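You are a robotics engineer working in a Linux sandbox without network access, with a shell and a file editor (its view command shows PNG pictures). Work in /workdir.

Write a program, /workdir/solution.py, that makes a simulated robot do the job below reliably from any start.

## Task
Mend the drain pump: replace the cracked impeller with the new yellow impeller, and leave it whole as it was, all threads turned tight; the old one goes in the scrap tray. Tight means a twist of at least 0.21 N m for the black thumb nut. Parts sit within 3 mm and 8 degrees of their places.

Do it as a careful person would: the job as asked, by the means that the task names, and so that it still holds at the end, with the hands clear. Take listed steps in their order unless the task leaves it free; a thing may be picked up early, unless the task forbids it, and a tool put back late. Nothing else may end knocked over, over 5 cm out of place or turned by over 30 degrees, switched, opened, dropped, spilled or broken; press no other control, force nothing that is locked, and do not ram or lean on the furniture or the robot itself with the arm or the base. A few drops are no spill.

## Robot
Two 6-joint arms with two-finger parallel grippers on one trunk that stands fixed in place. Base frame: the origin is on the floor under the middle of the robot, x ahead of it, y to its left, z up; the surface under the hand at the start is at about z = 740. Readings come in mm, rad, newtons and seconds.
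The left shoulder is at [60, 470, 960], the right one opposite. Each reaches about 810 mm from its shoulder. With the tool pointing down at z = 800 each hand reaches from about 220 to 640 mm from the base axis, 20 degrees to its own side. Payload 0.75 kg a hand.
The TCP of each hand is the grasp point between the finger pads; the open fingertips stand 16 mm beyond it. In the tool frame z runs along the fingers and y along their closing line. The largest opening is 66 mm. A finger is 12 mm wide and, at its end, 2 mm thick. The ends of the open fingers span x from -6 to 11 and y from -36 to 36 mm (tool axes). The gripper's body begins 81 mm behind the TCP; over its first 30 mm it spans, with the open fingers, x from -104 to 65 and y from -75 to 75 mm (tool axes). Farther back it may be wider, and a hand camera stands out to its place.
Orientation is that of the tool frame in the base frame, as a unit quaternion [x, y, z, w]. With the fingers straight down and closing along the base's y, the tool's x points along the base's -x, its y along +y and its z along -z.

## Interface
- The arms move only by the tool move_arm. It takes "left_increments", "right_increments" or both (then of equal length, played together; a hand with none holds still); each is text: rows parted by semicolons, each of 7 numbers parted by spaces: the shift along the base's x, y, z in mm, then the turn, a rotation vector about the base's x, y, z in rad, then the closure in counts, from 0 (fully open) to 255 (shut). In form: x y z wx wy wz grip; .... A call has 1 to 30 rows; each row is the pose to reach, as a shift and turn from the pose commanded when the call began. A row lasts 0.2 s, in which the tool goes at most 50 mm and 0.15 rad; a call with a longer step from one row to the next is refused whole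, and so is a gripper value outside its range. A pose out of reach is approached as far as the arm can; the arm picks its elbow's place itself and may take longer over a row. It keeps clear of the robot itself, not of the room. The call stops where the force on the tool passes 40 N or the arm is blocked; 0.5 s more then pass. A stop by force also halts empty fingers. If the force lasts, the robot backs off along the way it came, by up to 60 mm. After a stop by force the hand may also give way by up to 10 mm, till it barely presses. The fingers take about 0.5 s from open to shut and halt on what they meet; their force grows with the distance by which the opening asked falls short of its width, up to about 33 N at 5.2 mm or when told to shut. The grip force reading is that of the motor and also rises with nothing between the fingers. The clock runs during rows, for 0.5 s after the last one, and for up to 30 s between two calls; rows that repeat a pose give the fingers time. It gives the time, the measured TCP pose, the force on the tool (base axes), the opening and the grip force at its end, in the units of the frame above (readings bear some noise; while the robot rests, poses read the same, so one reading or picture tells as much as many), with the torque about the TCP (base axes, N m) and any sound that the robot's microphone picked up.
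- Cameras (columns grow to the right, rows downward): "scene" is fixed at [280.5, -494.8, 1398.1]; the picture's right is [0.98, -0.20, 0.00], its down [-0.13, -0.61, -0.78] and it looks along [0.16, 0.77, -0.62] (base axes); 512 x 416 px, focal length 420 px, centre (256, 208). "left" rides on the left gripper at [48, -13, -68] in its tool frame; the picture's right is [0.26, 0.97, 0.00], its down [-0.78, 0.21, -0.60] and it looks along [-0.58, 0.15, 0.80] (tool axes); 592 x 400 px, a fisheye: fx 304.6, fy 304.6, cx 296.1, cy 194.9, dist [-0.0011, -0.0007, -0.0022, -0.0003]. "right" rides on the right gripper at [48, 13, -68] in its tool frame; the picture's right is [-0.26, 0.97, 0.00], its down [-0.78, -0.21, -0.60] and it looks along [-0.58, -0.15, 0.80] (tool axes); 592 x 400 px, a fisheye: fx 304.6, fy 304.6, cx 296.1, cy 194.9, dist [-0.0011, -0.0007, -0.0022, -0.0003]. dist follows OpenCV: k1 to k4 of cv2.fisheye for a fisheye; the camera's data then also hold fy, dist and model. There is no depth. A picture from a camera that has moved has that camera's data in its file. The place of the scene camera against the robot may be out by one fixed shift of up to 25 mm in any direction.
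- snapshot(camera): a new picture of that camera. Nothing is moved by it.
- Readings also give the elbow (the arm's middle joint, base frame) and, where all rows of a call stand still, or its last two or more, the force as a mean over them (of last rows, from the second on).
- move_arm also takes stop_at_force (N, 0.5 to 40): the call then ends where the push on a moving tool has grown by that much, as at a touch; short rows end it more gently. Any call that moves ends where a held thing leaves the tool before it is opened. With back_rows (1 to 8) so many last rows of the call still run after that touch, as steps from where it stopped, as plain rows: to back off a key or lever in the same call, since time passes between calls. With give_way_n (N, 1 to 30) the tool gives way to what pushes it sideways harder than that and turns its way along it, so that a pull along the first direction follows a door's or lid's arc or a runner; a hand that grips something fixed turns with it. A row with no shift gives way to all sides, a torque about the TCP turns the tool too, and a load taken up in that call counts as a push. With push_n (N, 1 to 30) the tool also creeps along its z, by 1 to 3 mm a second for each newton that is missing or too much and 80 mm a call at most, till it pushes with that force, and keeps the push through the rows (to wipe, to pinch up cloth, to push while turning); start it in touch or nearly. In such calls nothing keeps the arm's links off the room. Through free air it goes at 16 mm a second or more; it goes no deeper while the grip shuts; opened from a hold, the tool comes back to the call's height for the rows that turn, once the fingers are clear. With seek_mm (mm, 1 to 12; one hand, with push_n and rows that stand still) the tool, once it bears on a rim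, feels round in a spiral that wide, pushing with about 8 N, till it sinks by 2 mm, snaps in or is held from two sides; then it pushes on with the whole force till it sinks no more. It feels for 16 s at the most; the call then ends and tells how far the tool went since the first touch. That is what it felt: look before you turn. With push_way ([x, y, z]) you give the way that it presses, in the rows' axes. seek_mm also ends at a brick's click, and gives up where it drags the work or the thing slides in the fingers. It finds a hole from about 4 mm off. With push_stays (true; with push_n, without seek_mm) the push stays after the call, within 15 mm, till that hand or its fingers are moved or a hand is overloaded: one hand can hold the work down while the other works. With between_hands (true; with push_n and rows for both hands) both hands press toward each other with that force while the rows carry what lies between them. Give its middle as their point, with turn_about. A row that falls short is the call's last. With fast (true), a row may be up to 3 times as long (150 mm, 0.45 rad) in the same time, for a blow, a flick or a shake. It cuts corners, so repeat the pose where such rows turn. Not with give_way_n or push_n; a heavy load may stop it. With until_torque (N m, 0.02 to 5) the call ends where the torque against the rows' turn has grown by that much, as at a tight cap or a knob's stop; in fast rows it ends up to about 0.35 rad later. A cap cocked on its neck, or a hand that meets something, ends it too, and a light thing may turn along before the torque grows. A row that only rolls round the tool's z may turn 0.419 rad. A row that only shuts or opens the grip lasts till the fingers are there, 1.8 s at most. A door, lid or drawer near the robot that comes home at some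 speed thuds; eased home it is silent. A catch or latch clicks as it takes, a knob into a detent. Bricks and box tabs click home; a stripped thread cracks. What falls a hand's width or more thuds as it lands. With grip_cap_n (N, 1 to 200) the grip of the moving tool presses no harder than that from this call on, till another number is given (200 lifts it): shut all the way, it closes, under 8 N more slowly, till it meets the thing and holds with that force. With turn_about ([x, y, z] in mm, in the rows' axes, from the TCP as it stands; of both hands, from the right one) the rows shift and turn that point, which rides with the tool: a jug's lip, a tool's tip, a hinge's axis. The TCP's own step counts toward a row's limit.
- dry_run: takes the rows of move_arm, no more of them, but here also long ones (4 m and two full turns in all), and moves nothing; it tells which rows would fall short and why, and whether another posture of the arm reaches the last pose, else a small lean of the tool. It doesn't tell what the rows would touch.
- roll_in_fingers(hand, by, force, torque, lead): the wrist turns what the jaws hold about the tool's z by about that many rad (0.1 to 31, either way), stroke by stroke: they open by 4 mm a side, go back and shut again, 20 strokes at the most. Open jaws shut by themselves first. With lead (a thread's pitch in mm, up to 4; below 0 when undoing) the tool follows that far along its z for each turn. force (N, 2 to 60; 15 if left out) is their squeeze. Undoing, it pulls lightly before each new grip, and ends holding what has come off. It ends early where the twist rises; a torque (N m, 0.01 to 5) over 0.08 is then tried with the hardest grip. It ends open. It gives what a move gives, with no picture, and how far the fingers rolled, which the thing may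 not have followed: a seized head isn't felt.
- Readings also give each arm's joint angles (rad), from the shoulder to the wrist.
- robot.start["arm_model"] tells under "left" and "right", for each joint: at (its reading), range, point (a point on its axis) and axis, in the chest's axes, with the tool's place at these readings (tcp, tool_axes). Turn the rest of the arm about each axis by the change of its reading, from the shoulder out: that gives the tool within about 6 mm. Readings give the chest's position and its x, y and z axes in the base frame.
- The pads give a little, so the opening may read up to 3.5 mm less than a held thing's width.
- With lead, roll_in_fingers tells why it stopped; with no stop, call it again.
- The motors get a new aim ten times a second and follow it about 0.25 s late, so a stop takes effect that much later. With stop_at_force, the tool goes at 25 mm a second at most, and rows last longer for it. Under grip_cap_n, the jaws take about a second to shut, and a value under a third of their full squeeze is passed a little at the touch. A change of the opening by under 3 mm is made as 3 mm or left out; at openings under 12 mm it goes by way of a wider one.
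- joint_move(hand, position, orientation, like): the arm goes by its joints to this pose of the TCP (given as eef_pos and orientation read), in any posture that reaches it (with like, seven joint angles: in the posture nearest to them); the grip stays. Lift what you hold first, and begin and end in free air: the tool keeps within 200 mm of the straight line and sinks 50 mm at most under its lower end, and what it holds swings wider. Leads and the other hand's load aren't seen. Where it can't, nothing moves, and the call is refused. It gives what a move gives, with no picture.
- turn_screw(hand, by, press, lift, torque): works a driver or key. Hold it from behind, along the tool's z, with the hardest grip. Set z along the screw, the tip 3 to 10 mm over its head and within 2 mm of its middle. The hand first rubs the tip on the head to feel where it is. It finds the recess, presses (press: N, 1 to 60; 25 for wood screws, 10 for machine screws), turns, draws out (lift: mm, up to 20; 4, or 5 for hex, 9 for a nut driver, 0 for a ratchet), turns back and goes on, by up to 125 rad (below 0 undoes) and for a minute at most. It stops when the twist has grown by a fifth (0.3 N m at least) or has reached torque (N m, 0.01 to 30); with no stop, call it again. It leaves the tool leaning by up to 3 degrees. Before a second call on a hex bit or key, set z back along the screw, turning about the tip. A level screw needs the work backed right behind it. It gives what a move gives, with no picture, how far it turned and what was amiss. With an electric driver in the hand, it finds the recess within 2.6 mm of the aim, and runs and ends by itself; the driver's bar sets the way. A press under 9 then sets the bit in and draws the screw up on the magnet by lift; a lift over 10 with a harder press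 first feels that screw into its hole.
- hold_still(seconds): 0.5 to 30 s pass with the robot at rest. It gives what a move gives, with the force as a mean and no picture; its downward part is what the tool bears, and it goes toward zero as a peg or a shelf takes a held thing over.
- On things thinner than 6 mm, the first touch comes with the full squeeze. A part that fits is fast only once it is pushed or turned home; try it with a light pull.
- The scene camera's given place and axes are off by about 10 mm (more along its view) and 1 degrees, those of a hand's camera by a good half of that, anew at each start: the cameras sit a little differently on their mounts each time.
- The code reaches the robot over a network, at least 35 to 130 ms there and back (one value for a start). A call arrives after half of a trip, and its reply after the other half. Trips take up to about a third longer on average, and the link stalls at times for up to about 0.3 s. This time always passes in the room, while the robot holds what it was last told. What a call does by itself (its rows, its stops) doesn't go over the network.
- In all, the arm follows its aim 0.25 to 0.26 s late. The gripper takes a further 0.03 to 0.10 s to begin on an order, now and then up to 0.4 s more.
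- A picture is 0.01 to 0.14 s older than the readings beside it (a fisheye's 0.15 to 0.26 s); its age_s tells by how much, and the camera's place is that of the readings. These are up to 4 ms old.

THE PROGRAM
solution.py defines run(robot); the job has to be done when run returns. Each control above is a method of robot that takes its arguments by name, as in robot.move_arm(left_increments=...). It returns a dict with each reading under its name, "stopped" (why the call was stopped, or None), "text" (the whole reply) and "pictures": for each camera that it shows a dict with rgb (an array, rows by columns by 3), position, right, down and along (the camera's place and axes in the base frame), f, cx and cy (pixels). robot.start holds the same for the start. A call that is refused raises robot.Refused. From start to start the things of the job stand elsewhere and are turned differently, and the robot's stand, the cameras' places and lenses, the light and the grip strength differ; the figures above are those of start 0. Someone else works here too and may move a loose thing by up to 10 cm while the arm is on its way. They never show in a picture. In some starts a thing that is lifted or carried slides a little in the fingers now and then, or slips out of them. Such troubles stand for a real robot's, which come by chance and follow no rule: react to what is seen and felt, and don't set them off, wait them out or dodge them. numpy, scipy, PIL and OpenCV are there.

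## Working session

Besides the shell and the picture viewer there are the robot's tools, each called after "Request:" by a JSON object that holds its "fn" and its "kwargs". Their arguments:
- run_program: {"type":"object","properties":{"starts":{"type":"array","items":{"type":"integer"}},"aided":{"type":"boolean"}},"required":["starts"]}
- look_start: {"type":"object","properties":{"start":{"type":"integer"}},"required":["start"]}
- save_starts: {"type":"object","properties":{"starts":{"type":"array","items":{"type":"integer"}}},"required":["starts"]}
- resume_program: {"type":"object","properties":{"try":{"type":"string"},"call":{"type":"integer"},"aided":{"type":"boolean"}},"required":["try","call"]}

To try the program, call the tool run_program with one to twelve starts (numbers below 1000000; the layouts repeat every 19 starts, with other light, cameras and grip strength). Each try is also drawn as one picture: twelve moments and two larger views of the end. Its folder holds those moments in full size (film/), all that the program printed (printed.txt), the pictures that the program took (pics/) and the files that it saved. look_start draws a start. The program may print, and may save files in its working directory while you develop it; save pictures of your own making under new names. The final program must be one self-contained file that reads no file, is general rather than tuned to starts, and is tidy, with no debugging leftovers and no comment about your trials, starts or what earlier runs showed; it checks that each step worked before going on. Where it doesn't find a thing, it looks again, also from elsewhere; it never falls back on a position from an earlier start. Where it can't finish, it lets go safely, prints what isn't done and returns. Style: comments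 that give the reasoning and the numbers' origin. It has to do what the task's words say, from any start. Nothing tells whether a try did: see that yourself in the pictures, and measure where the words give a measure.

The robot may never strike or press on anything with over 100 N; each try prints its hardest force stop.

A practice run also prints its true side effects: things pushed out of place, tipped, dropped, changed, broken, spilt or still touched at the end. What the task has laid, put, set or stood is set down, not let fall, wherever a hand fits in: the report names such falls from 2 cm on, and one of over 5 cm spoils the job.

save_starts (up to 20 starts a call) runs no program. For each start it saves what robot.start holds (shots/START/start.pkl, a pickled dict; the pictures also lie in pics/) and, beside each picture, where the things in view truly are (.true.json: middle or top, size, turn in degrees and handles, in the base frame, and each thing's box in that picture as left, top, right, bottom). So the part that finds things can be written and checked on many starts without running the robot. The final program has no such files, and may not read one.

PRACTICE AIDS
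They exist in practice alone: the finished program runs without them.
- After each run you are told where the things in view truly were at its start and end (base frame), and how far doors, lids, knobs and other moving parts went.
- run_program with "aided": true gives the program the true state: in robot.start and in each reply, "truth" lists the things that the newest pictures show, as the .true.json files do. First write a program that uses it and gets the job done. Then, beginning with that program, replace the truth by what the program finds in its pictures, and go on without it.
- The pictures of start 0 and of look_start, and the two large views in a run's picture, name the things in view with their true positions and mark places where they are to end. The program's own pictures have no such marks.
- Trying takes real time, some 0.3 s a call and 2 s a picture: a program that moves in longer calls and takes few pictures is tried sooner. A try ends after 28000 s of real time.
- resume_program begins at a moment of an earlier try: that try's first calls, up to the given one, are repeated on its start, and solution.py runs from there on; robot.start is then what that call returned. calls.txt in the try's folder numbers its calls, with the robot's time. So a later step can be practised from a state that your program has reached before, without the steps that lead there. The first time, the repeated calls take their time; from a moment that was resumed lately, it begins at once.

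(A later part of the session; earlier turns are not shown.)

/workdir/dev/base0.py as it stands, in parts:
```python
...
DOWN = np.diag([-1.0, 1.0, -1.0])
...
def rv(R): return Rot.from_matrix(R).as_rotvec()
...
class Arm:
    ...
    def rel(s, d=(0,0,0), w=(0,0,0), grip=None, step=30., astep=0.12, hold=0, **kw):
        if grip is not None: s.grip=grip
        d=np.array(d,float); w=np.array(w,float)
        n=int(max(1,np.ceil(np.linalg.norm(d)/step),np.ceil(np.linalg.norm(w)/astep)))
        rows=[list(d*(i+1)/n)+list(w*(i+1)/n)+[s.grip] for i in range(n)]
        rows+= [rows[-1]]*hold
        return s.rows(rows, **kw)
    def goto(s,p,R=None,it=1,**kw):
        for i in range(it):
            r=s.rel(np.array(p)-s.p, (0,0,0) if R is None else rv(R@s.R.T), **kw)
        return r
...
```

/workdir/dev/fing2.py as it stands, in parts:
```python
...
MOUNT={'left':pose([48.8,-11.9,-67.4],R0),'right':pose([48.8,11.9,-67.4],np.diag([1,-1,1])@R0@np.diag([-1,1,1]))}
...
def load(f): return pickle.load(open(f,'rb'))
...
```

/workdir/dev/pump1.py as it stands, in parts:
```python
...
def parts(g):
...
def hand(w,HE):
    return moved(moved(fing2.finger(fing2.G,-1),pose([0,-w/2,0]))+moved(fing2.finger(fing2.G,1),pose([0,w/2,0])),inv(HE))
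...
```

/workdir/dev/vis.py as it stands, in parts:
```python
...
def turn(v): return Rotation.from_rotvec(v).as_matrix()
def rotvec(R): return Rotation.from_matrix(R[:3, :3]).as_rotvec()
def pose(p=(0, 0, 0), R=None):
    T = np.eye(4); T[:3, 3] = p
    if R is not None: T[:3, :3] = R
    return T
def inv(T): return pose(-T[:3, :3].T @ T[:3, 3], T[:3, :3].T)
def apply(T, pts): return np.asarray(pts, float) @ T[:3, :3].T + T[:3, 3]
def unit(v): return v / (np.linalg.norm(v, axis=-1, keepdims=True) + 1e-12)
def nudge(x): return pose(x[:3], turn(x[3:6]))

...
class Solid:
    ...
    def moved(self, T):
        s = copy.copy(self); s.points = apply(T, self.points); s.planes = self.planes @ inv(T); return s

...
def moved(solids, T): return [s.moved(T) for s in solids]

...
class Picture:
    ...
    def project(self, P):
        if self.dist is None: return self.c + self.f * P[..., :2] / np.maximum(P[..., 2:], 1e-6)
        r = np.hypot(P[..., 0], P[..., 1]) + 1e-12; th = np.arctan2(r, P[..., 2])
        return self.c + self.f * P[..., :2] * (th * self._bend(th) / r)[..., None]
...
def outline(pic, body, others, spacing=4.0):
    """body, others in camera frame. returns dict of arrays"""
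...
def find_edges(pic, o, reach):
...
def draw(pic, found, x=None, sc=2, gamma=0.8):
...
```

View /tmp/m.png

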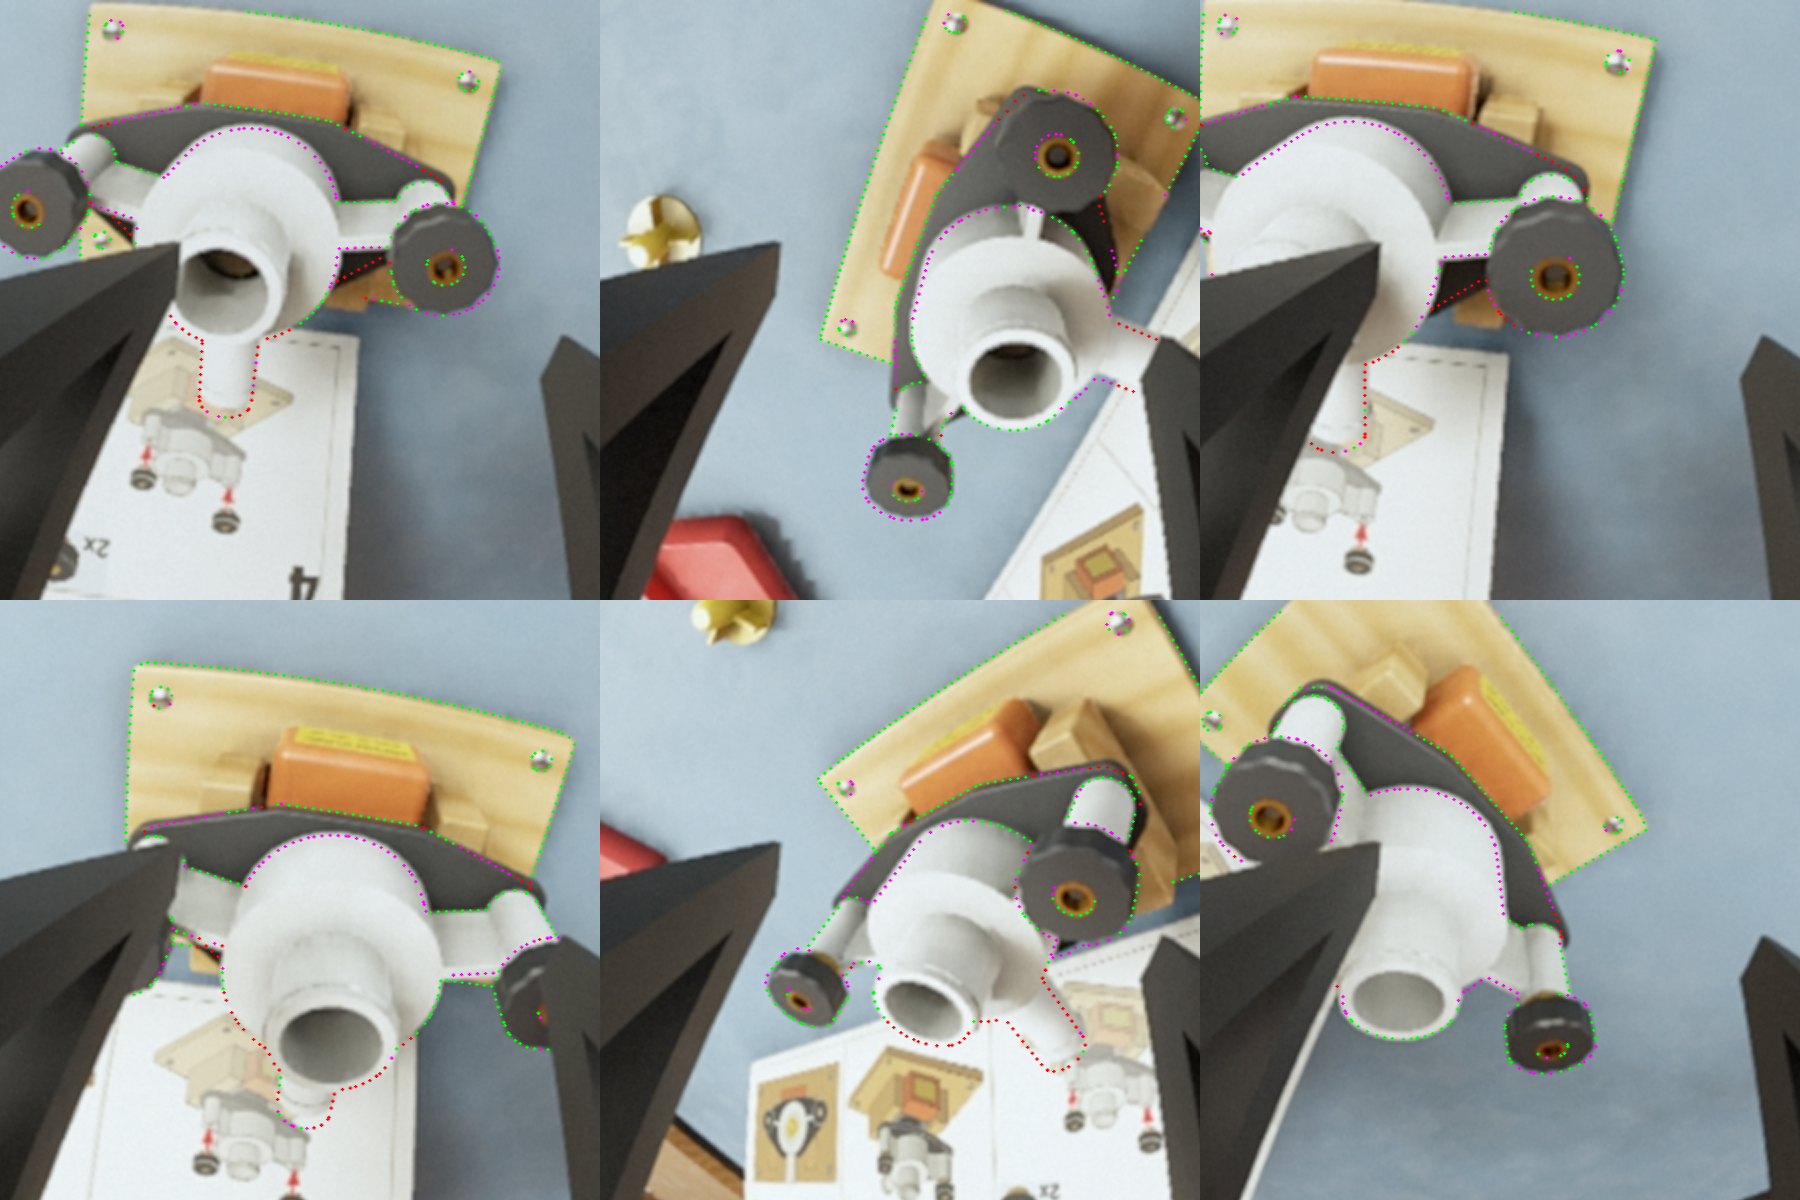

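```bash
cd /workdir/dev; cat > ba.py <<'EOF'
from vis import *
import pickle
def bundle(items,G,parts,keys,iters=4,reaches=(5,4,3,2),gs=3.0,verbose=True):
    """items: dicts with pic,T,others, optional sel (parts selector arg)"""
    G=dict(G)
    for it in range(iters):
        reach=reaches[min(it,len(reaches)-1)]
        cache={}
        def getB(sel):
            if sel not in cache: cache[sel]=[Solid(p,c,**k) for p,c,k in parts(G,*sel)]
            return cache[sel]
        for o in items:
            B=getB(o.get('sel',())); T=o['T']
            e=outline(o['pic'],moved(B,T),o['others']); off,w=find_edges(o['pic'],e,reach)
            o['e']=e; o['uv']=e['uv']+off[:,None]*e['normal']; o['w']=w
            st=np.cumsum([0]+[len(s.points) for s in B]); K=e['K']; k=K[:,0].astype(int)
            o['i']=st[k]+K[:,1].astype(int); o['j']=st[k]+K[:,2].astype(int); o['t']=K[:,3:4]
        def allp(g): return {sel:np.vstack([p for p,c,k in parts(g,*sel)]) for sel in cache}
        def r1(o,pts,T):
            pts=pts[o.get('sel',())]; P=pts[o['i']]*o['t']+pts[o['j']]*(1-o['t'])
            return ((o['pic'].project(apply(T,P))-o['uv'])*o['e']['normal']).sum(1)
        for inner in range(4):
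            p0=allp(G); pk=[allp({**G,k:G[k]+0.01}) for k in keys]
            n=len(keys); S=np.eye(n)/gs**2; b=np.zeros(n); tot=[]
            for o in items:
                r=r1(o,p0,o['T']); A=np.column_stack([(r1(o,p,o['T'])-r)*100 for p in pk])
                dof=o.get('dof',np.diag([1,1,1,.01,.01,.01])); side=o.get('side','cam')
                mv=(lambda x,T:nudge(x)@T) if side=='cam' else (lambda x,T:T@nudge(x))
                J=np.column_stack([(r1(o,p0,mv(d/100,o['T']))-r)*100 for d in dof])
                w=o['w']/(1+(r/max(0.5,reach/(2+inner)))**2)
                Hi=np.linalg.inv(J.T@(J*w[:,None])+np.eye(len(dof))/25); C=J.T@(A*w[:,None]); g=J.T@(w*r)
                S+=A.T@(A*w[:,None])-C.T@Hi@C; b+=A.T@(w*r)-C.T@Hi@g; o['sol']=(Hi,C,g,dof,mv); tot.append(r[o['w']>0]); o['r']=r
            dg=-np.linalg.solve(S,b)
            for k,d in zip(keys,dg): G[k]+=d
            for o in items:
                Hi,C,g,dof,mv=o.pop('sol'); o['T']=mv(-(Hi@(g+C@dg))@dof,o['T'])
        tot=np.concatenate(tot)
        if verbose: print('it',it,len(tot),'mad',round(1.48*np.median(np.abs(tot)),3),'in',round((np.abs(tot)<1).mean(),3))
    sd=np.sqrt(np.diag(np.linalg.inv(S)))
    if verbose: print(', '.join(f'{k}={G[k]:.2f}'+('?' if s>0.3 else '') for k,s in zip(keys,sd)))
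    return G
def show(o,sc=2):
    return draw(o['pic'],[(o['pic'],None,None,o['uv'],o['e']['normal'],o['w'],o['e'])],None,sc)
EOF
cat > pump2.py <<'EOF'
from ba import *
from pump1 import *
items=pickle.load(open('poses1.pkl','rb'))
for o in items:
    d=load(o['f']); o['pic']=Picture(d['pic']); o['others']=hand(d['r']['left_gripper_width'],o['HE'])
G.update(hr=28.7,f1x=-22.5,f1y=59,f3x=-5,f3y=62,f4x=36)
keys='bx0 bx1 by bz sx0 sx1 sy sz sr f0x f0y f1x f1y f2x f2y f3x f3y f4x f4y fz0 hr hz ir iz er ez rw rz nr nz0 br ox orr oz'.split()
G=bundle(items,G,parts,keys,6,(5,4,3,3,2))
pickle.dump((G,[{k:o[k] for k in('s','f','T','HE','W')} for o in items]),open('poses2.pkl','wb'))
ims=[show(items[k])[:600,230:830] for k in (15,17,23,25,27,28)]
cv2.imwrite('/tmp/m.png',np.vstack([np.hstack(ims[:3]),np.hstack(ims[3:])])[:,:,::-1])
EOF
time python3 pump2.py
```

```text
it 0 29044 mad 0.234 in 0.95
it 1 29322 mad 0.214 in 0.967
it 2 29265 mad 0.21 in 0.971
it 3 29318 mad 0.211 in 0.971
it 4 29162 mad 0.203 in 0.976
it 5 29133 mad 0.205 in 0.976
bx0=-60.06, bx1=59.71, by=84.99, bz=11.13, sx0=-48.36, sx1=47.76, sy=73.09, sz=12.76, sr=4.11, f0x=-32.82, f0y=20.08, f1x=-22.50, f1y=60.91, f2x=-18.14, f2y=63.84, f3x=-2.06, f3y=63.61, f4x=32.45, f4y=20.14, fz0=72.67, hr=29.04, hz=108.48, ir=15.12, iz=134.36, er=8.51, ez=104.05?, rw=1.83, rz=108.20, nr=13.40, nz0=115.09, br=4.76, ox=61.57, orr=9.51, oz=92.36
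real	0m13.481s
user	0m13.244s
sys	0m0.414s
```

View /tmp/m.png

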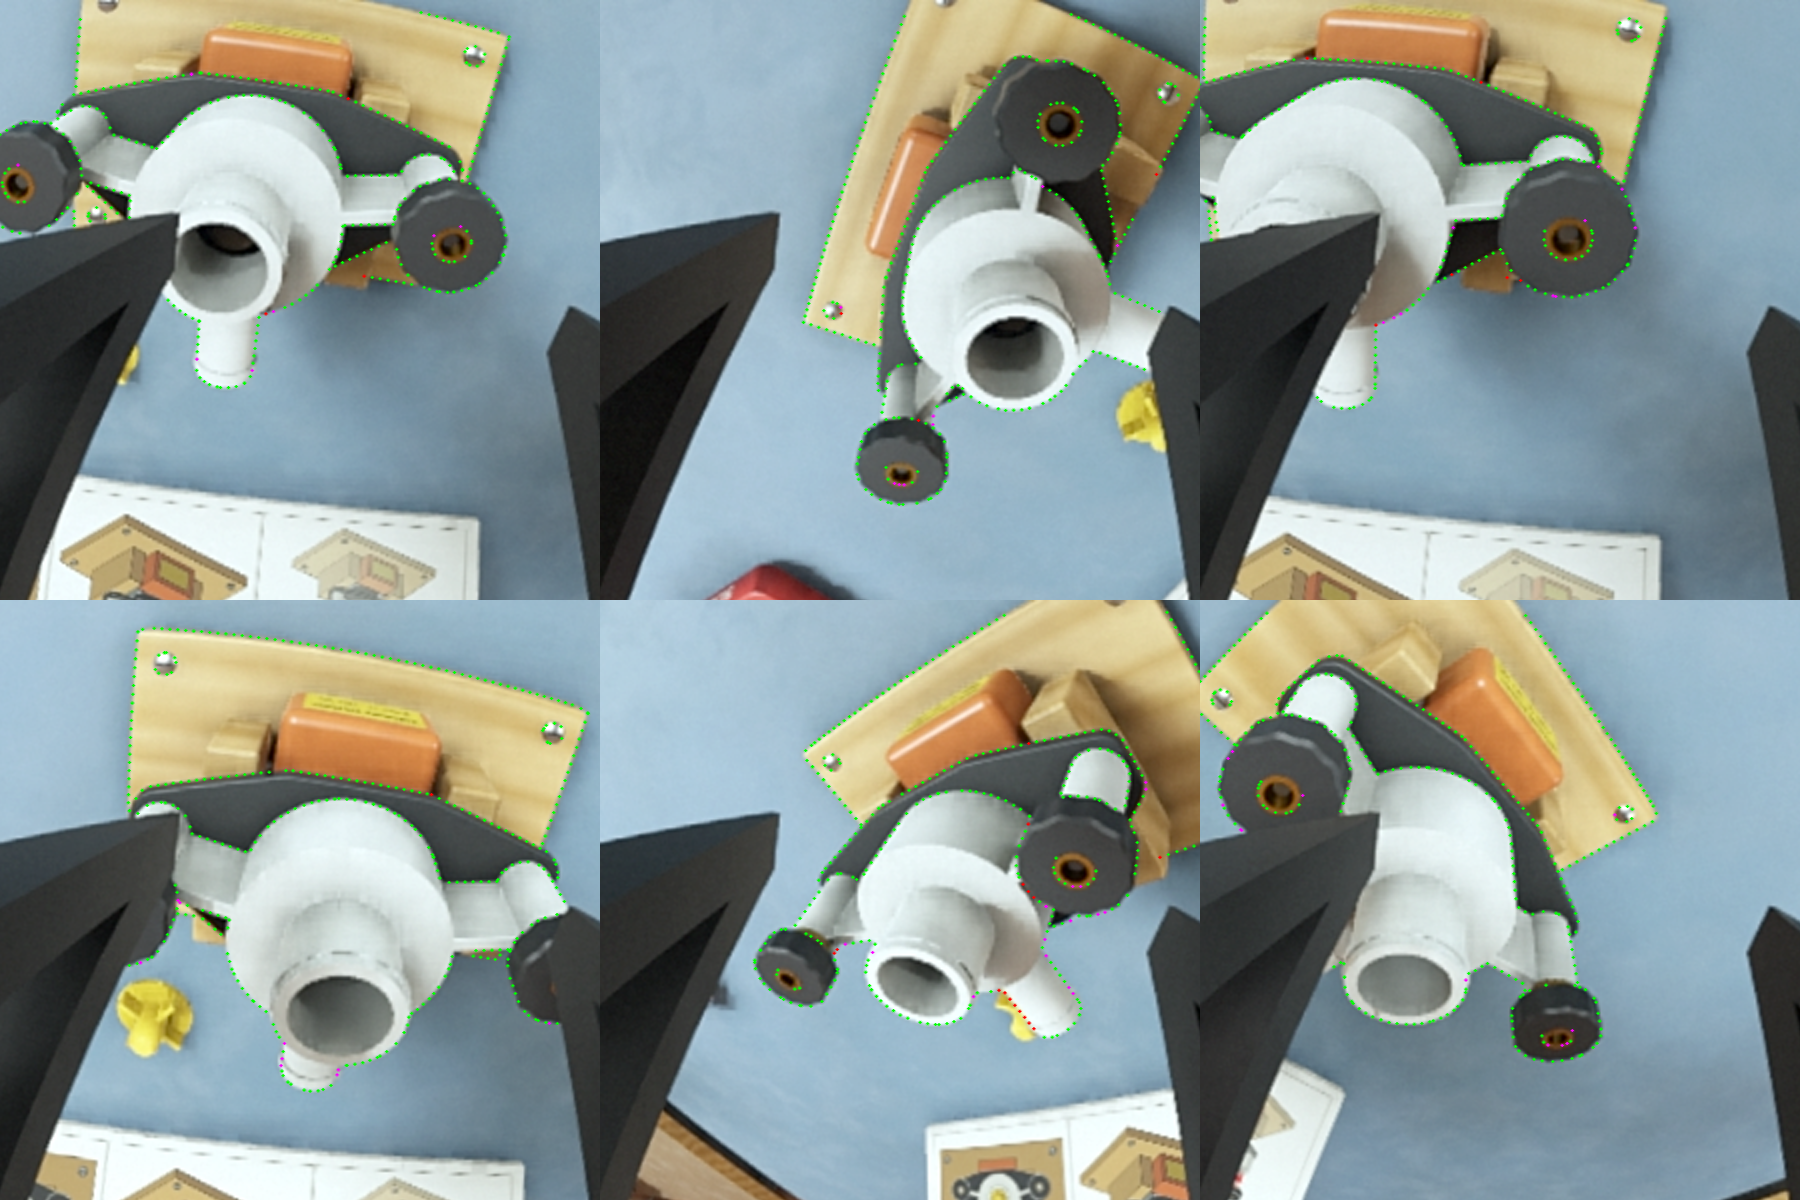

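```bash
cd /workdir/dev; cat > kin1.py <<'EOF'
from vis import *
import pickle
from fing2 import load, MOUNT
from scipy.optimize import least_squares
np.set_printoptions(precision=2, suppress=True, linewidth=180)
G,items=pickle.load(open('poses2.pkl','rb'))
def fk(m,q,frames=False):
    T=np.eye(4); F=[]
    for a,p,q0,qq in zip(m['axis'],m['point'],m['at'],q):
        a=np.array(a); p=np.array(p)
        F.append((apply(T,p)+[0,0,960],T[:3,:3]@a))
        if not a.any(): continue
        R=turn(unit(a)*(qq-q0)); T=T@pose(p-R@p,R)
    U,_,V=np.linalg.svd(np.array(m['tool_axes']).T)
    T=pose([0,0,960])@T@pose(m['tcp'],U@V)
    return (T,F) if frames else T
if __name__=='__main__':
  for o in items:
    d=load(o['f']); pic=Picture(d['pic']); o['read']=pic.given@inv(MOUNT['left']); o['true']=o['W']@inv(o['T'])@inv(o['HE'])
    o['q']=np.array(d['r']['left_joint angles']); o['m']=load(o['f'][:-7]+'info.pkl')['model']['left']
    if o['s'] in(0,4,18):
        E=fk(o['m'],o['q'])
        print(o['s'],o['f'][-6:-4],'true-read',o['true'][:3,3]-o['read'][:3,3],np.degrees(rotvec(o['true']@inv(o['read']))),' fk-read',E[:3,3]-o['read'][:3,3],np.degrees(rotvec(E@inv(o['read']))),'eef-read',d['p']-o['read'][:3,3])
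  pickle.dump(items,open('poses3.pkl','wb'))
EOF
python3 kin1.py
```

```text
0 00 true-read [-2.71  1.64  0.6 ] [ 3.01 -0.03 -3.37]  fk-read [ 0.58 -0.04  0.39] [-0.05 -0.13  0.02] eef-read [0.3  0.2  0.11]
0 01 true-read [-1.75  3.89  0.24] [ 2.53  0.2  -3.32]  fk-read [-0.07  0.32 -0.78] [0.06 0.05 0.03] eef-read [-0.03  0.08 -0.01]
0 02 true-read [0.35 4.51 0.06] [ 2.3   0.51 -3.37]  fk-read [-0.22 -0.58 -0.07] [ 0.06 -0.   -0.05] eef-read [ 0.44 -0.15  0.05]
0 03 true-read [2.49 4.5  0.16] [ 2.39  1.01 -3.41]  fk-read [0.41 0.03 0.53] [ 0.04 -0.23 -0.02] eef-read [0.09 0.12 0.09]
0 04 true-read [-2.2  -0.58  1.04] [ 3.21  0.07 -3.46]  fk-read [ 0.13 -0.37  0.31] [-0.05 -0.09 -0.01] eef-read [ 0.14 -0.08  0.21]
0 05 true-read [-0.26 -1.93  0.35] [ 3.6   0.48 -3.41]  fk-read [-0.21 -0.11 -0.07] [-0.03 -0.08 -0.05] eef-read [-0.32  0.15 -0.07]
0 06 true-read [ 2.77 -1.97  0.54] [ 3.54  0.9  -3.37]  fk-read [ 0.26  0.17 -0.34] [ 0.07 -0.11  0.  ] eef-read [ 0.35 -0.07 -0.16]
0 07 true-read [-2.8   1.78  1.53] [ 2.81 -0.01 -3.2 ]  fk-read [ 0.3  -0.    0.24] [-0.01 -0.09  0.07] eef-read [-0.06  0.06  0.14]
0 08 true-read [-2.75  1.42  0.17] [ 2.87  0.12 -3.59]  fk-read [-0.08  0.02 -0.02] [ 0.05 -0.03 -0.09] eef-read [0.1  0.16 0.1 ]
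0 09 true-read [-3.04  1.79  0.18] [ 3.   -0.35 -3.24]  fk-read [-0.19  0.24 -0.08] [-0.03  0.02 -0.  ] eef-read [-0.35  0.15 -0.08]
0 10 true-read [-2.17  1.61  0.56] [ 2.94 -0.05 -3.6 ]  fk-read [ 0.48  0.38 -0.15] [ 0.05 -0.05 -0.01] eef-read [ 0.04 -0.02  0.12]
0 11 true-read [-0.29  0.9  -0.09] [ 3.54 -0.14 -3.69]  fk-read [ 0.04 -0.17  0.32] [-0.06 -0.04 -0.04] eef-read [ 0.04 -0.    0.08]
0 12 true-read [-4.68  1.98 -3.72] [ 2.01  0.02 -4.23]  fk-read [-0.09  0.17  0.18] [ 0.02 -0.07 -0.04] eef-read [0.06 0.1  0.12]
0 13 true-read [-0.06 -0.52  2.22] [ 3.46  0.1  -3.17]  fk-read [0.61 0.47 0.34] [-0.02 -0.12  0.01] eef-read [0.24 0.08 0.15]
0 14 true-read [-2.4   2.22  1.2 ] [ 3.01  0.03 -3.  ]  fk-read [ 0.25  0.05 -0.3 ] [ 0.09 -0.03 -0.05] eef-read [ 0.09 -0.12  0.35]
4 00 true-read [-3.94  0.72  0.76] [-1.84  0.66 -2.67]  fk-read [0.02 0.06 0.38] [-0.1  -0.07  0.01] eef-read [-0.12 -0.1   0.14]
4 01 true-read [-2.99  2.75  0.63] [-2.25  0.82 -2.65]  fk-read [-0.34  0.06  0.39] [-0.11  0.06  0.02] eef-read [-0.16 -0.11  0.1 ]
4 02 true-read [-1.58  4.02  0.46] [-2.53  1.2  -2.46]  fk-read [0.18 0.16 0.67] [-0.06 -0.04  0.01] eef-read [-0.16 -0.12  0.09]
4 03 true-read [1.08 3.66 0.84] [-2.49  1.49 -2.62]  fk-read [-0.28 -0.19 -0.24] [-0.03  0.04 -0.05] eef-read [0.03 0.17 0.06]
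4 04 true-read [-3.3  -1.84  0.95] [-1.67  0.78 -2.76]  fk-read [ 0.32 -0.1  -0.06] [-0.17 -0.01  0.05] eef-read [-0.03 -0.09 -0.35]
4 05 true-read [-1.32 -3.05  0.56] [-1.51  1.24 -2.81]  fk-read [ 0.41  0.15 -0.15] [-0.09 -0.1  -0.01] eef-read [ 0.12 -0.11 -0.31]
4 06 true-read [ 0.75 -2.76  0.31] [-1.47  1.75 -2.7 ]  fk-read [-0.51 -0.07 -0.54] [ 0.01  0.07 -0.12] eef-read [-0.03 -0.13  0.  ]
4 07 true-read [-4.13  0.29  1.22] [-2.24  0.86 -2.73]  fk-read [-0.12 -0.57 -0.02] [-0.06  0.01 -0.05] eef-read [-0.1  -0.31 -0.07]
4 08 true-read [-3.85  0.43  0.79] [-1.81  0.49 -2.52]  fk-read [ 0.01 -0.05  0.28] [-0.1  -0.04 -0.  ] eef-read [-0.05  0.03  0.19]
4 09 true-read [-3.73  1.19  0.51] [-1.66  0.79 -2.84]  fk-read [-0.11 -0.24  0.02] [-0.09 -0.02 -0.03] eef-read [-0.15 -0.22 -0.  ]
4 10 true-read [-3.76  0.5   0.98] [-1.71  0.86 -2.5 ]  fk-read [ 0.08 -0.3  -0.09] [-0.06 -0.04 -0.04] eef-read [-0.1  -0.18 -0.03]
4 11 true-read [-3.45  2.24 -1.22] [-0.41  1.19 -2.25]  fk-read [-0.64 -0.44 -0.51] [-0.05  0.08 -0.1 ] eef-read [-0.02 -0.11  0.06]
4 12 true-read [-0.85  2.32  2.21] [-2.41 -0.98 -1.93]  fk-read [-0.41 -0.12  0.31] [-0.13  0.04  0.  ] eef-read [-0.22  0.05  0.26]
4 13 true-read [-3.86 -1.5  -0.59] [-1.11  1.9  -2.65]  fk-read [-0.32 -0.55  0.16] [-0.13 -0.08 -0.12] eef-read [ 0.01 -0.26 -0.52]
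4 14 true-read [-3.63  0.27  1.42] [-1.88  0.86 -2.94]  fk-read [ 0.24 -0.03  0.5 ] [-0.07 -0.03 -0.08] eef-read [-0.06 -0.23  0.25]
18 00 true-read [-4.61 -1.17  1.75] [-2.61 -0.1   1.2 ]  fk-read [ 0.29  0.26 -0.1 ] [ 0.06 -0.05 -0.04] eef-read [ 0.02 -0.16  0.13]
18 01 true-read [-4.03  1.41  1.66] [-2.96  0.19  1.21]  fk-read [-0.09  0.4   0.8 ] [ 0.09 -0.06 -0.06] eef-read [-0.2   0.29  0.18]
18 02 true-read [-1.96  1.94  1.35] [-3.28  0.38  1.34]  fk-read [0.68 0.32 0.63] [ 0.04 -0.11 -0.01] eef-read [ 0.04 -0.05  0.12]
18 03 true-read [0.37 2.04 1.29] [-3.06  0.81  1.25]  fk-read [ 0.32 -0.14  0.61] [ 0.04 -0.17 -0.  ] eef-read [-0.1   0.01 -0.04]
18 04 true-read [-3.86 -3.23  1.89] [-2.18 -0.14  1.07]  fk-read [-0.17 -0.1  -0.74] [0.05 0.04 0.01] eef-read [ 0.17 -0.08  0.01]
18 05 true-read [-1.56 -4.51  1.72] [-1.91  0.27  1.  ]  fk-read [ 0.24 -0.06  0.46] [ 0.05 -0.1  -0.01] eef-read [0.35 0.08 0.06]
18 06 true-read [ 0.43 -3.99  0.98] [-1.93  0.7   1.03]  fk-read [-0.33 -0.36 -0.43] [ 0.07 -0.01 -0.14] eef-read [ 0.16 -0.01 -0.16]
18 07 true-read [-5.87 -0.3   1.89] [-2.39  0.13  1.04]  fk-read [-0.28 -0.22  0.49] [ 0.04 -0.03 -0.13] eef-read [-0.17  0.06  0.1 ]
18 08 true-read [-4.63 -1.07  1.18] [-2.57 -0.22  1.4 ]  fk-read [0.54 0.08 0.51] [ 0.01 -0.14  0.04] eef-read [ 0.2   0.11 -0.2 ]
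18 09 true-read [-2.23 -2.43  2.64] [-2.58  0.05  0.52]  fk-read [ 0.03  0.43 -0.08] [0.07 0.01 0.02] eef-read [0.14 0.07 0.24]
18 10 true-read [-4.57 -1.45  1.99] [-2.59  0.22  1.34]  fk-read [ 0.31  0.41 -0.19] [ 0.03 -0.04  0.04] eef-read [-0.18 -0.08  0.06]
18 11 true-read [-3.94 -0.98  1.31] [-2.74  0.6   1.27]  fk-read [0.34 0.14 0.84] [-0.06 -0.09  0.03] eef-read [-0.05 -0.15  0.12]
18 12 true-read [-1.03  1.69  3.36] [-2.73 -0.12  2.13]  fk-read [ 0.02 -0.06 -0.03] [ 0.04  0.02 -0.  ] eef-read [ 0.09 -0.11  0.11]
18 13 true-read [-4.29 -3.57  0.47] [-2.13  0.43  0.88]  fk-read [ 0.15 -0.2   0.42] [-0.   -0.1  -0.05] eef-read [ 0.23 -0.11  0.09]
18 14 true-read [-4.38 -0.86  2.14] [-2.68  0.13  0.99]  fk-read [ 0.2   0.78 -0.24] [ 0.12  0.01 -0.  ] eef-read [ 0.09 -0.06  0.1 ]
```

```bash
cd /workdir/dev; cat > kin2.py <<'EOF'
from kin1 import *
items=pickle.load(open('poses3.pkl','rb'))
S=[0,2,4,6,13,18]; J=[0,1,3,4,5,6]
def model(o,y,mode):
    if mode=='joint':
        q=o['q'].copy(); q[J]+=y[:6]; return fk(o['m'],q)@inv(fk(o['m'],o['q']))@o['read']
    if mode=='joint+shift':
        q=o['q'].copy(); q[J]+=y[:6]; return pose(y[6:9])@fk(o['m'],q)@inv(fk(o['m'],o['q']))@o['read']
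    if mode=='joint+shift+tool':
        q=o['q'].copy(); q[J]+=y[:6]; return pose(y[6:9])@fk(o['m'],q)@inv(fk(o['m'],o['q']))@o['read']@nudge(y[9:15]*[1,1,1,1,1,0])
    if mode=='const':
        T=o['read'].copy(); T[:3,3]+=y[:3]; T[:3,:3]=turn(y[3:6])@T[:3,:3]; return T
for mode,n in (('const',6),('joint',6),('joint+shift',9),('joint+shift+tool',15)):
    def res(z,raw=False):
        r=[]
        for o in items:
            y=z[6+n*S.index(o['s']):][:n]; T=model(o,y,mode)@nudge(z[:6])
            r.append(np.r_[T[:3,3]-o['true'][:3,3],np.degrees(rotvec(T@inv(o['true'])))*(1 if raw else 3)])
        if raw: return np.array(r)
        return np.concatenate(r+[z*0.1]+([z[6:].reshape(-1,n)[:,9:].ravel()*np.tile([1,1,1,100,100,100],6)*.3] if n==15 else []))
    s=least_squares(res,np.zeros(6+6*n),loss='soft_l1',f_scale=0.5,max_nfev=8)
    print(mode,'finger frame in tool',s.x[:3],np.degrees(s.x[3:6]),'rms',res(s.x,1).std(0))
    if mode!='const':
        for y in s.x[6:].reshape(-1,n): print('   ',np.degrees(y[:6]),y[6:12],np.degrees(y[12:]))
print(res(s.x,1)[:15])
EOF
time python3 kin2.py
```

```text
const finger frame in tool [ 0.  0. -0.] [ 0.09 -0.64  0.5 ] rms [1.97 2.46 1.38 0.25 0.33 0.29]
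joint finger frame in tool [ 0.  0. -0.] [ 0.07 -0.56  0.47] rms [1.8  2.17 2.35 0.57 0.47 0.29]
    [ 0.84  0.08 -0.11 -2.37  1.12 -1.63] [] []
    [ 1.16 -0.04  0.33 -2.7  -0.17 -0.37] [] []
    [-0.3  -0.25  0.3   1.33  0.48 -2.37] [] []
    [-1.05 -0.2   0.19  2.23  1.01  0.34] [] []
    [-0.9  -0.28  0.38  2.18  0.34  2.37] [] []
    [-0.35  0.05  0.82  2.09 -0.49  1.18] [] []
joint+shift finger frame in tool [ 0.  0. -0.] [ 0.07 -0.56  0.47] rms [1.8  2.17 2.35 0.57 0.47 0.29]
    [ 0.84  0.08 -0.11 -2.37  1.12 -1.63] [ 0. -0.  0.] []
    [ 1.16 -0.04  0.33 -2.7  -0.17 -0.37] [-0. -0. -0.] []
    [-0.3  -0.25  0.3   1.33  0.48 -2.37] [0. 0. 0.] []
    [-1.05 -0.2   0.19  2.23  1.01  0.34] [0. 0. 0.] []
    [-0.9  -0.28  0.38  2.18  0.34  2.37] [-0. -0.  0.] []
    [-0.35  0.05  0.82  2.09 -0.49  1.18] [-0.  0. -0.] []
joint+shift+tool finger frame in tool [ 0.  0. -0.] [ 0.12 -0.25  0.53] rms [2.01 2.25 2.32 0.59 0.56 0.68]
    [ 0.75 -0.03  0.02 -2.04  0.88 -1.55] [ 0.  0.  0.  0.  0. -0.] [-0.64  0.09  0.  ]
    [ 0.87  0.16  0.46 -2.16  0.07 -0.81] [-0.  0. -0.  0.  0. -0.] [-0.7  -0.59  0.  ]
    [-0.09 -0.27  0.33  0.81  0.29 -1.73] [-0.  0.  0.  0.  0. -0.] [ 0.56  0.35 -0.  ]
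    [-0.89 -0.4   0.27  1.79  0.76  0.62] [-0.  0.  0.  0.  0. -0.] [0.28 0.35 0.  ]
    [-0.76 -0.25  0.34  1.83  0.38  1.66] [-0. -0.  0.  0. -0. -0.] [ 0.19 -0.14  0.  ]
    [-0.39 -0.82  0.16  1.89 -0.08  1.29] [-0.  0. -0.  0.  0. -0.] [ 0.42 -0.31  0.  ]
[[ 0.06  0.08 -0.37 -0.31 -0.08  0.16]
 [-0.93 -2.21 -0.04 -0.09 -0.6   0.07]
 [-3.02 -2.78  0.12 -0.27 -1.    0.11]
 [-5.22 -2.7  -0.05 -0.72 -1.31  0.16]
 [-0.46  2.42 -0.73 -0.69  0.22  0.24]
 [-2.34  3.72  0.09 -1.31  0.14  0.26]
 [-5.33  3.75 -0.   -1.62 -0.19  0.26]
 [ 0.18  0.06 -1.05 -0.33 -0.02  0.01]
 [ 0.02  0.06  0.1  -0.24 -0.09  0.22]
 [ 0.41 -0.23  0.12 -0.3  -0.03  0.17]
 [-0.38  0.24 -0.35 -0.29 -0.2   0.21]
 [-1.62  0.17  0.57 -0.3  -0.32  0.55]
 [-0.35 -1.54  1.36  0.07 -0.81  0.68]
 [-1.49  2.45 -0.43 -0.82  0.21  0.16]
 [-0.01  0.06 -1.   -0.27 -0.16  0.06]]
real	0m40.818s
user	0m42.949s
sys	0m0.075s
```

```bash
cd /workdir/dev; cat > kin2.py <<'EOF'
from kin1 import *
items=pickle.load(open('poses3.pkl','rb'))
S=[0,2,4,6,13,18]; JJ=[0,1,3,4,5,6]
def sk(v): return np.array([[0,-v[2],v[1]],[v[2],0,-v[0]],[-v[1],v[0],0]])
def cols(o,mode):
    T,F=fk(o['m'],o['q'],True); p=o['read'][:3,3]; R=o['read'][:3,:3]; C=[]
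    if 'c' in mode: C+=list(np.eye(6))
    if 'j' in mode: C+=[np.r_[np.cross(F[j][1],p-F[j][0])*np.pi/180,F[j][1]] for j in JJ]
    if 's' in mode: C+=list(np.eye(6)[:3])
    if 't' in mode: C+=[np.r_[R[:,k],0,0,0] for k in range(3)]+[np.r_[0,0,0,R[:,k]] for k in range(2)]
    return np.array(C).T
for mode in ('c','ct','j','js','jst'):
    A=[];b=[]
    for o in items:
        C=cols(o,mode); n=C.shape[1]; R=o['read'][:3,:3]
        a=np.zeros((6,6+6*n)); a[:3,:3]=R; a[3:,3:6]=R; a[:,6+n*S.index(o['s']):][:,:n]=C
        A.append(a); b.append(np.r_[o['true'][:3,3]-o['read'][:3,3],np.degrees(rotvec(o['true']@inv(o['read'])))])
    A=np.vstack(A); b=np.concatenate(b); w0=np.tile([1,1,1,3,3,3],len(items)); w=w0*1.
    reg=np.r_[[.01]*6,np.tile(np.r_[[.05]*(n-5),[1.]*5] if 't' in mode else [.05]*n,6)]
    for i in range(5):
        x=np.linalg.lstsq(np.vstack([A*w[:,None],np.diag(reg)]),np.r_[b*w,0*reg],rcond=None)[0]; r=A@x-b; w=w0/np.sqrt(1+(r*w0)**2)
    print(mode,'finger frame in tool',x[:6],'rms',r.reshape(-1,6).std(0))
    if mode in('j','js','jst'):
        for y in x[6:].reshape(-1,n): print('   ',y)
print(r.reshape(-1,6)[30:45])
EOF
time python3 kin2.py
```

```text
c finger frame in tool [ 3.44  0.04  1.53  0.05 -0.64  0.5 ] rms [0.77 0.58 0.84 0.23 0.29 0.24]
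ct finger frame in tool [ 3.44  0.04  1.62  0.05 -0.63  0.51] rms [0.77 0.56 0.84 0.22 0.28 0.24]
j finger frame in tool [ 3.33  0.   -0.38  0.08 -0.6   1.61] rms [0.56 0.47 0.5  0.09 0.14 0.11]
    [ 0.83  1.29 -2.2  -2.63  2.63 -0.41]
    [ 1.11  0.46 -0.41 -2.91  0.18  0.86]
    [-0.91 -0.05  0.    2.21  0.24 -2.51]
    [-1.25  0.74 -1.44  2.4   2.    1.21]
    [-0.94  0.22 -0.42  2.1   0.63  4.02]
    [-0.72 -1.    1.58  2.44 -1.43  1.95]
js finger frame in tool [ 3.45  0.01  0.96  0.09 -0.6   1.78] rms [0.36 0.35 0.4  0.07 0.12 0.07]
    [ 0.86  0.56 -0.64 -2.62  1.83 -0.22  3.79 -1.31  3.02]
    [ 0.63  0.61 -0.13 -2.92 -0.24  0.56 -2.04 -3.45  4.06]
    [-0.71  0.19 -0.07  2.21  0.08 -2.14  0.32  1.82  2.95]
    [-0.78 -0.23  0.57  2.43  1.    1.83  6.2   1.69  3.1 ]
    [-0.66 -0.1   0.68  2.11 -0.12  4.47  3.12  1.4   4.21]
    [-0.79 -0.14  0.1   2.42 -0.86  2.06 -2.94  1.13  1.82]
jst finger frame in tool [ 3.45  0.02  0.96  0.09 -0.6   1.76] rms [0.35 0.33 0.39 0.07 0.12 0.07]
    [ 0.83  0.56 -0.64 -2.62  1.83 -0.28  3.81 -1.64  2.93  0.16  0.15 -0.11 -0.01 -0.01]
    [ 0.69  0.55 -0.05 -2.88 -0.26  0.58 -1.44 -3.12  3.93  0.02  0.1  -0.03 -0.06 -0.05]
    [-0.71  0.19 -0.07  2.21  0.07 -2.16  0.32  1.89  3.02 -0.02 -0.04  0.06  0.    0.01]
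    [-0.81 -0.2   0.57  2.4   0.99  1.77  5.92  1.32  3.28 -0.11  0.02 -0.07  0.05 -0.  ]
    [-0.63 -0.1   0.66  2.12 -0.1   4.47  3.22  1.76  4.09  0.01 -0.15 -0.03 -0.01 -0.  ]
    [-0.8  -0.11  0.1   2.39 -0.91  2.03 -3.19  1.05  2.31 -0.06 -0.08  0.19  0.03  0.06]
[[-0.03 -0.2  -0.02  0.01  0.01  0.01]
 [-0.18 -0.09  0.19  0.04  0.01 -0.  ]
 [ 0.39 -0.22  0.43  0.09  0.02 -0.17]
 [ 0.11 -0.27  0.04  0.11  0.09 -0.01]
 [ 0.05  0.    0.07 -0.06  0.06  0.04]
 [ 0.08  0.1   0.1   0.04 -0.    0.07]
 [ 0.24  0.3   0.04 -0.01 -0.02 -0.01]
 [-0.02  0.   -0.02 -0.03  0.02 -0.  ]
 [-0.02  0.18 -0.05 -0.03  0.04  0.04]
 [-0.14 -0.08  0.07 -0.03  0.11  0.02]
 [-0.25  0.22 -0.19 -0.01 -0.11 -0.01]
 [-0.28 -0.02 -0.38  0.1  -0.3   0.06]
 [ 0.53  0.13  0.44  0.01 -0.06  0.05]
 [ 0.07  0.37 -0.26 -0.04  0.04 -0.02]
 [-0.53 -0.45 -0.48  0.03 -0.17 -0.03]]
real	0m0.754s
user	0m1.041s
sys	0m0.105s
```

```bash
cd /workdir; cat dev/base0.py > solution.py; cat >> solution.py <<'EOF'
def run(robot):
    out=open('log.txt','w')
    L=Arm(robot,'left'); R=Arm(robot,'right')
    R.goto([300,-420,1000],DOWN)
    cp=L.p.copy(); cR=L.R.copy()
    def mv(d=(0,0,0),w=(0,0,0),tag='',**kw):
        nonlocal cp,cR
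        p0=L.p.copy(); t0=L.r['clock']
        L.rel(d,w,**kw); cp=cp+d; cR=Rot.from_rotvec(w).as_matrix()@cR
        print(tag,'d',np.array(d,float),'moved',L.p-p0,'read-cmd',L.p-cp,np.degrees(rv(L.R@cR.T)),'F',L.f,'dt %.1f'%(L.r['clock']-t0),L.r['stopped'],file=out)
    mv(np.array([450,330,950])-cp,rv(DOWN@cR.T))
    mv((0,0,-90))
    mv(tag='still'); mv(tag='still',hold=5)
    for ax in range(3):
        for s in (1,1,1,-1,-1,-1,-1,3,-3):
            d=np.zeros(3); d[ax]=s; mv(d)
    for i in range(6): mv((0,0,-5))
    for i in range(3): mv((0,0,10))
    mv((0,0,-30),step=2,tag='slow')
    mv((0,0,30),step=2,tag='slow')
    mv((0,0,-30),stop_at_force=8,tag='saf')
    print(L.r['text'],file=out)
    mv((0,0,30),tag='')
    mv(w=(0,0,1.2),astep=0.14);mv(w=(0,0,-1.2),astep=0.14)
    for p in ([528,96,856],[524,99,856],[520,102,856],[515,106,856],[510,110,856],[528,96,880],[619,124,760],[560,124,760]):
        d=np.array(p)-cp
        try:
            r=robot.dry_run(left_increments='%f %f %f 0 0 0 0'%tuple(d)); print(p,r['text'],list(r.keys()),file=out)
        except robot.Refused as e: print('refused',e,file=out)
    mv((0,0,80))
    mv(np.array([540,80,940])-cp,tag='far')
    print(L.r['text'],file=out)
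    mv(tag='still')
    mv((-50,40,0))
    mv((0,0,0))
EOF
```

```text
(no output)
```

Request:
{"fn": "run_program", "kwargs": {"starts": [18]}}

```text
start 18: the program ran to its end; ended at 57 s after 60 calls; force stops 0; side effects: none; picture: runs/005_start18/film.png
truly, at the start (base frame, mm): yellow impeller middle [396.0, 127.0, 754.0], turned 163.0 degrees; pump housing middle [556.0, 150.0, 846.0], turned -90.0 degrees; black thumb nut middle [528.0, 204.0, 856.0], turned -90.0 degrees; black thumb nut middle [528.0, 96.0, 856.0], turned -90.0 degrees; drain scrap top [526.0, -148.0, 744.0], turned -130.0 degrees; scrap tray middle [526.0, -148.0, 755.0], turned -130.0 degrees
truly, at the end (base frame, mm): yellow impeller middle [396.0, 127.0, 754.0], turned 163.0 degrees; pump housing middle [556.0, 150.0, 846.0], turned -90.0 degrees; black thumb nut middle [528.0, 204.0, 856.0], turned -90.0 degrees; black thumb nut middle [528.0, 96.0, 856.0], turned -90.0 degrees; drain scrap top [526.0, -148.0, 744.0], turned -130.0 degrees; pump leaflet middle [745.0, 84.0, 873.0], turned -85.0 degrees; scrap tray middle [526.0, -148.0, 755.0], turned -130.0 degrees
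```

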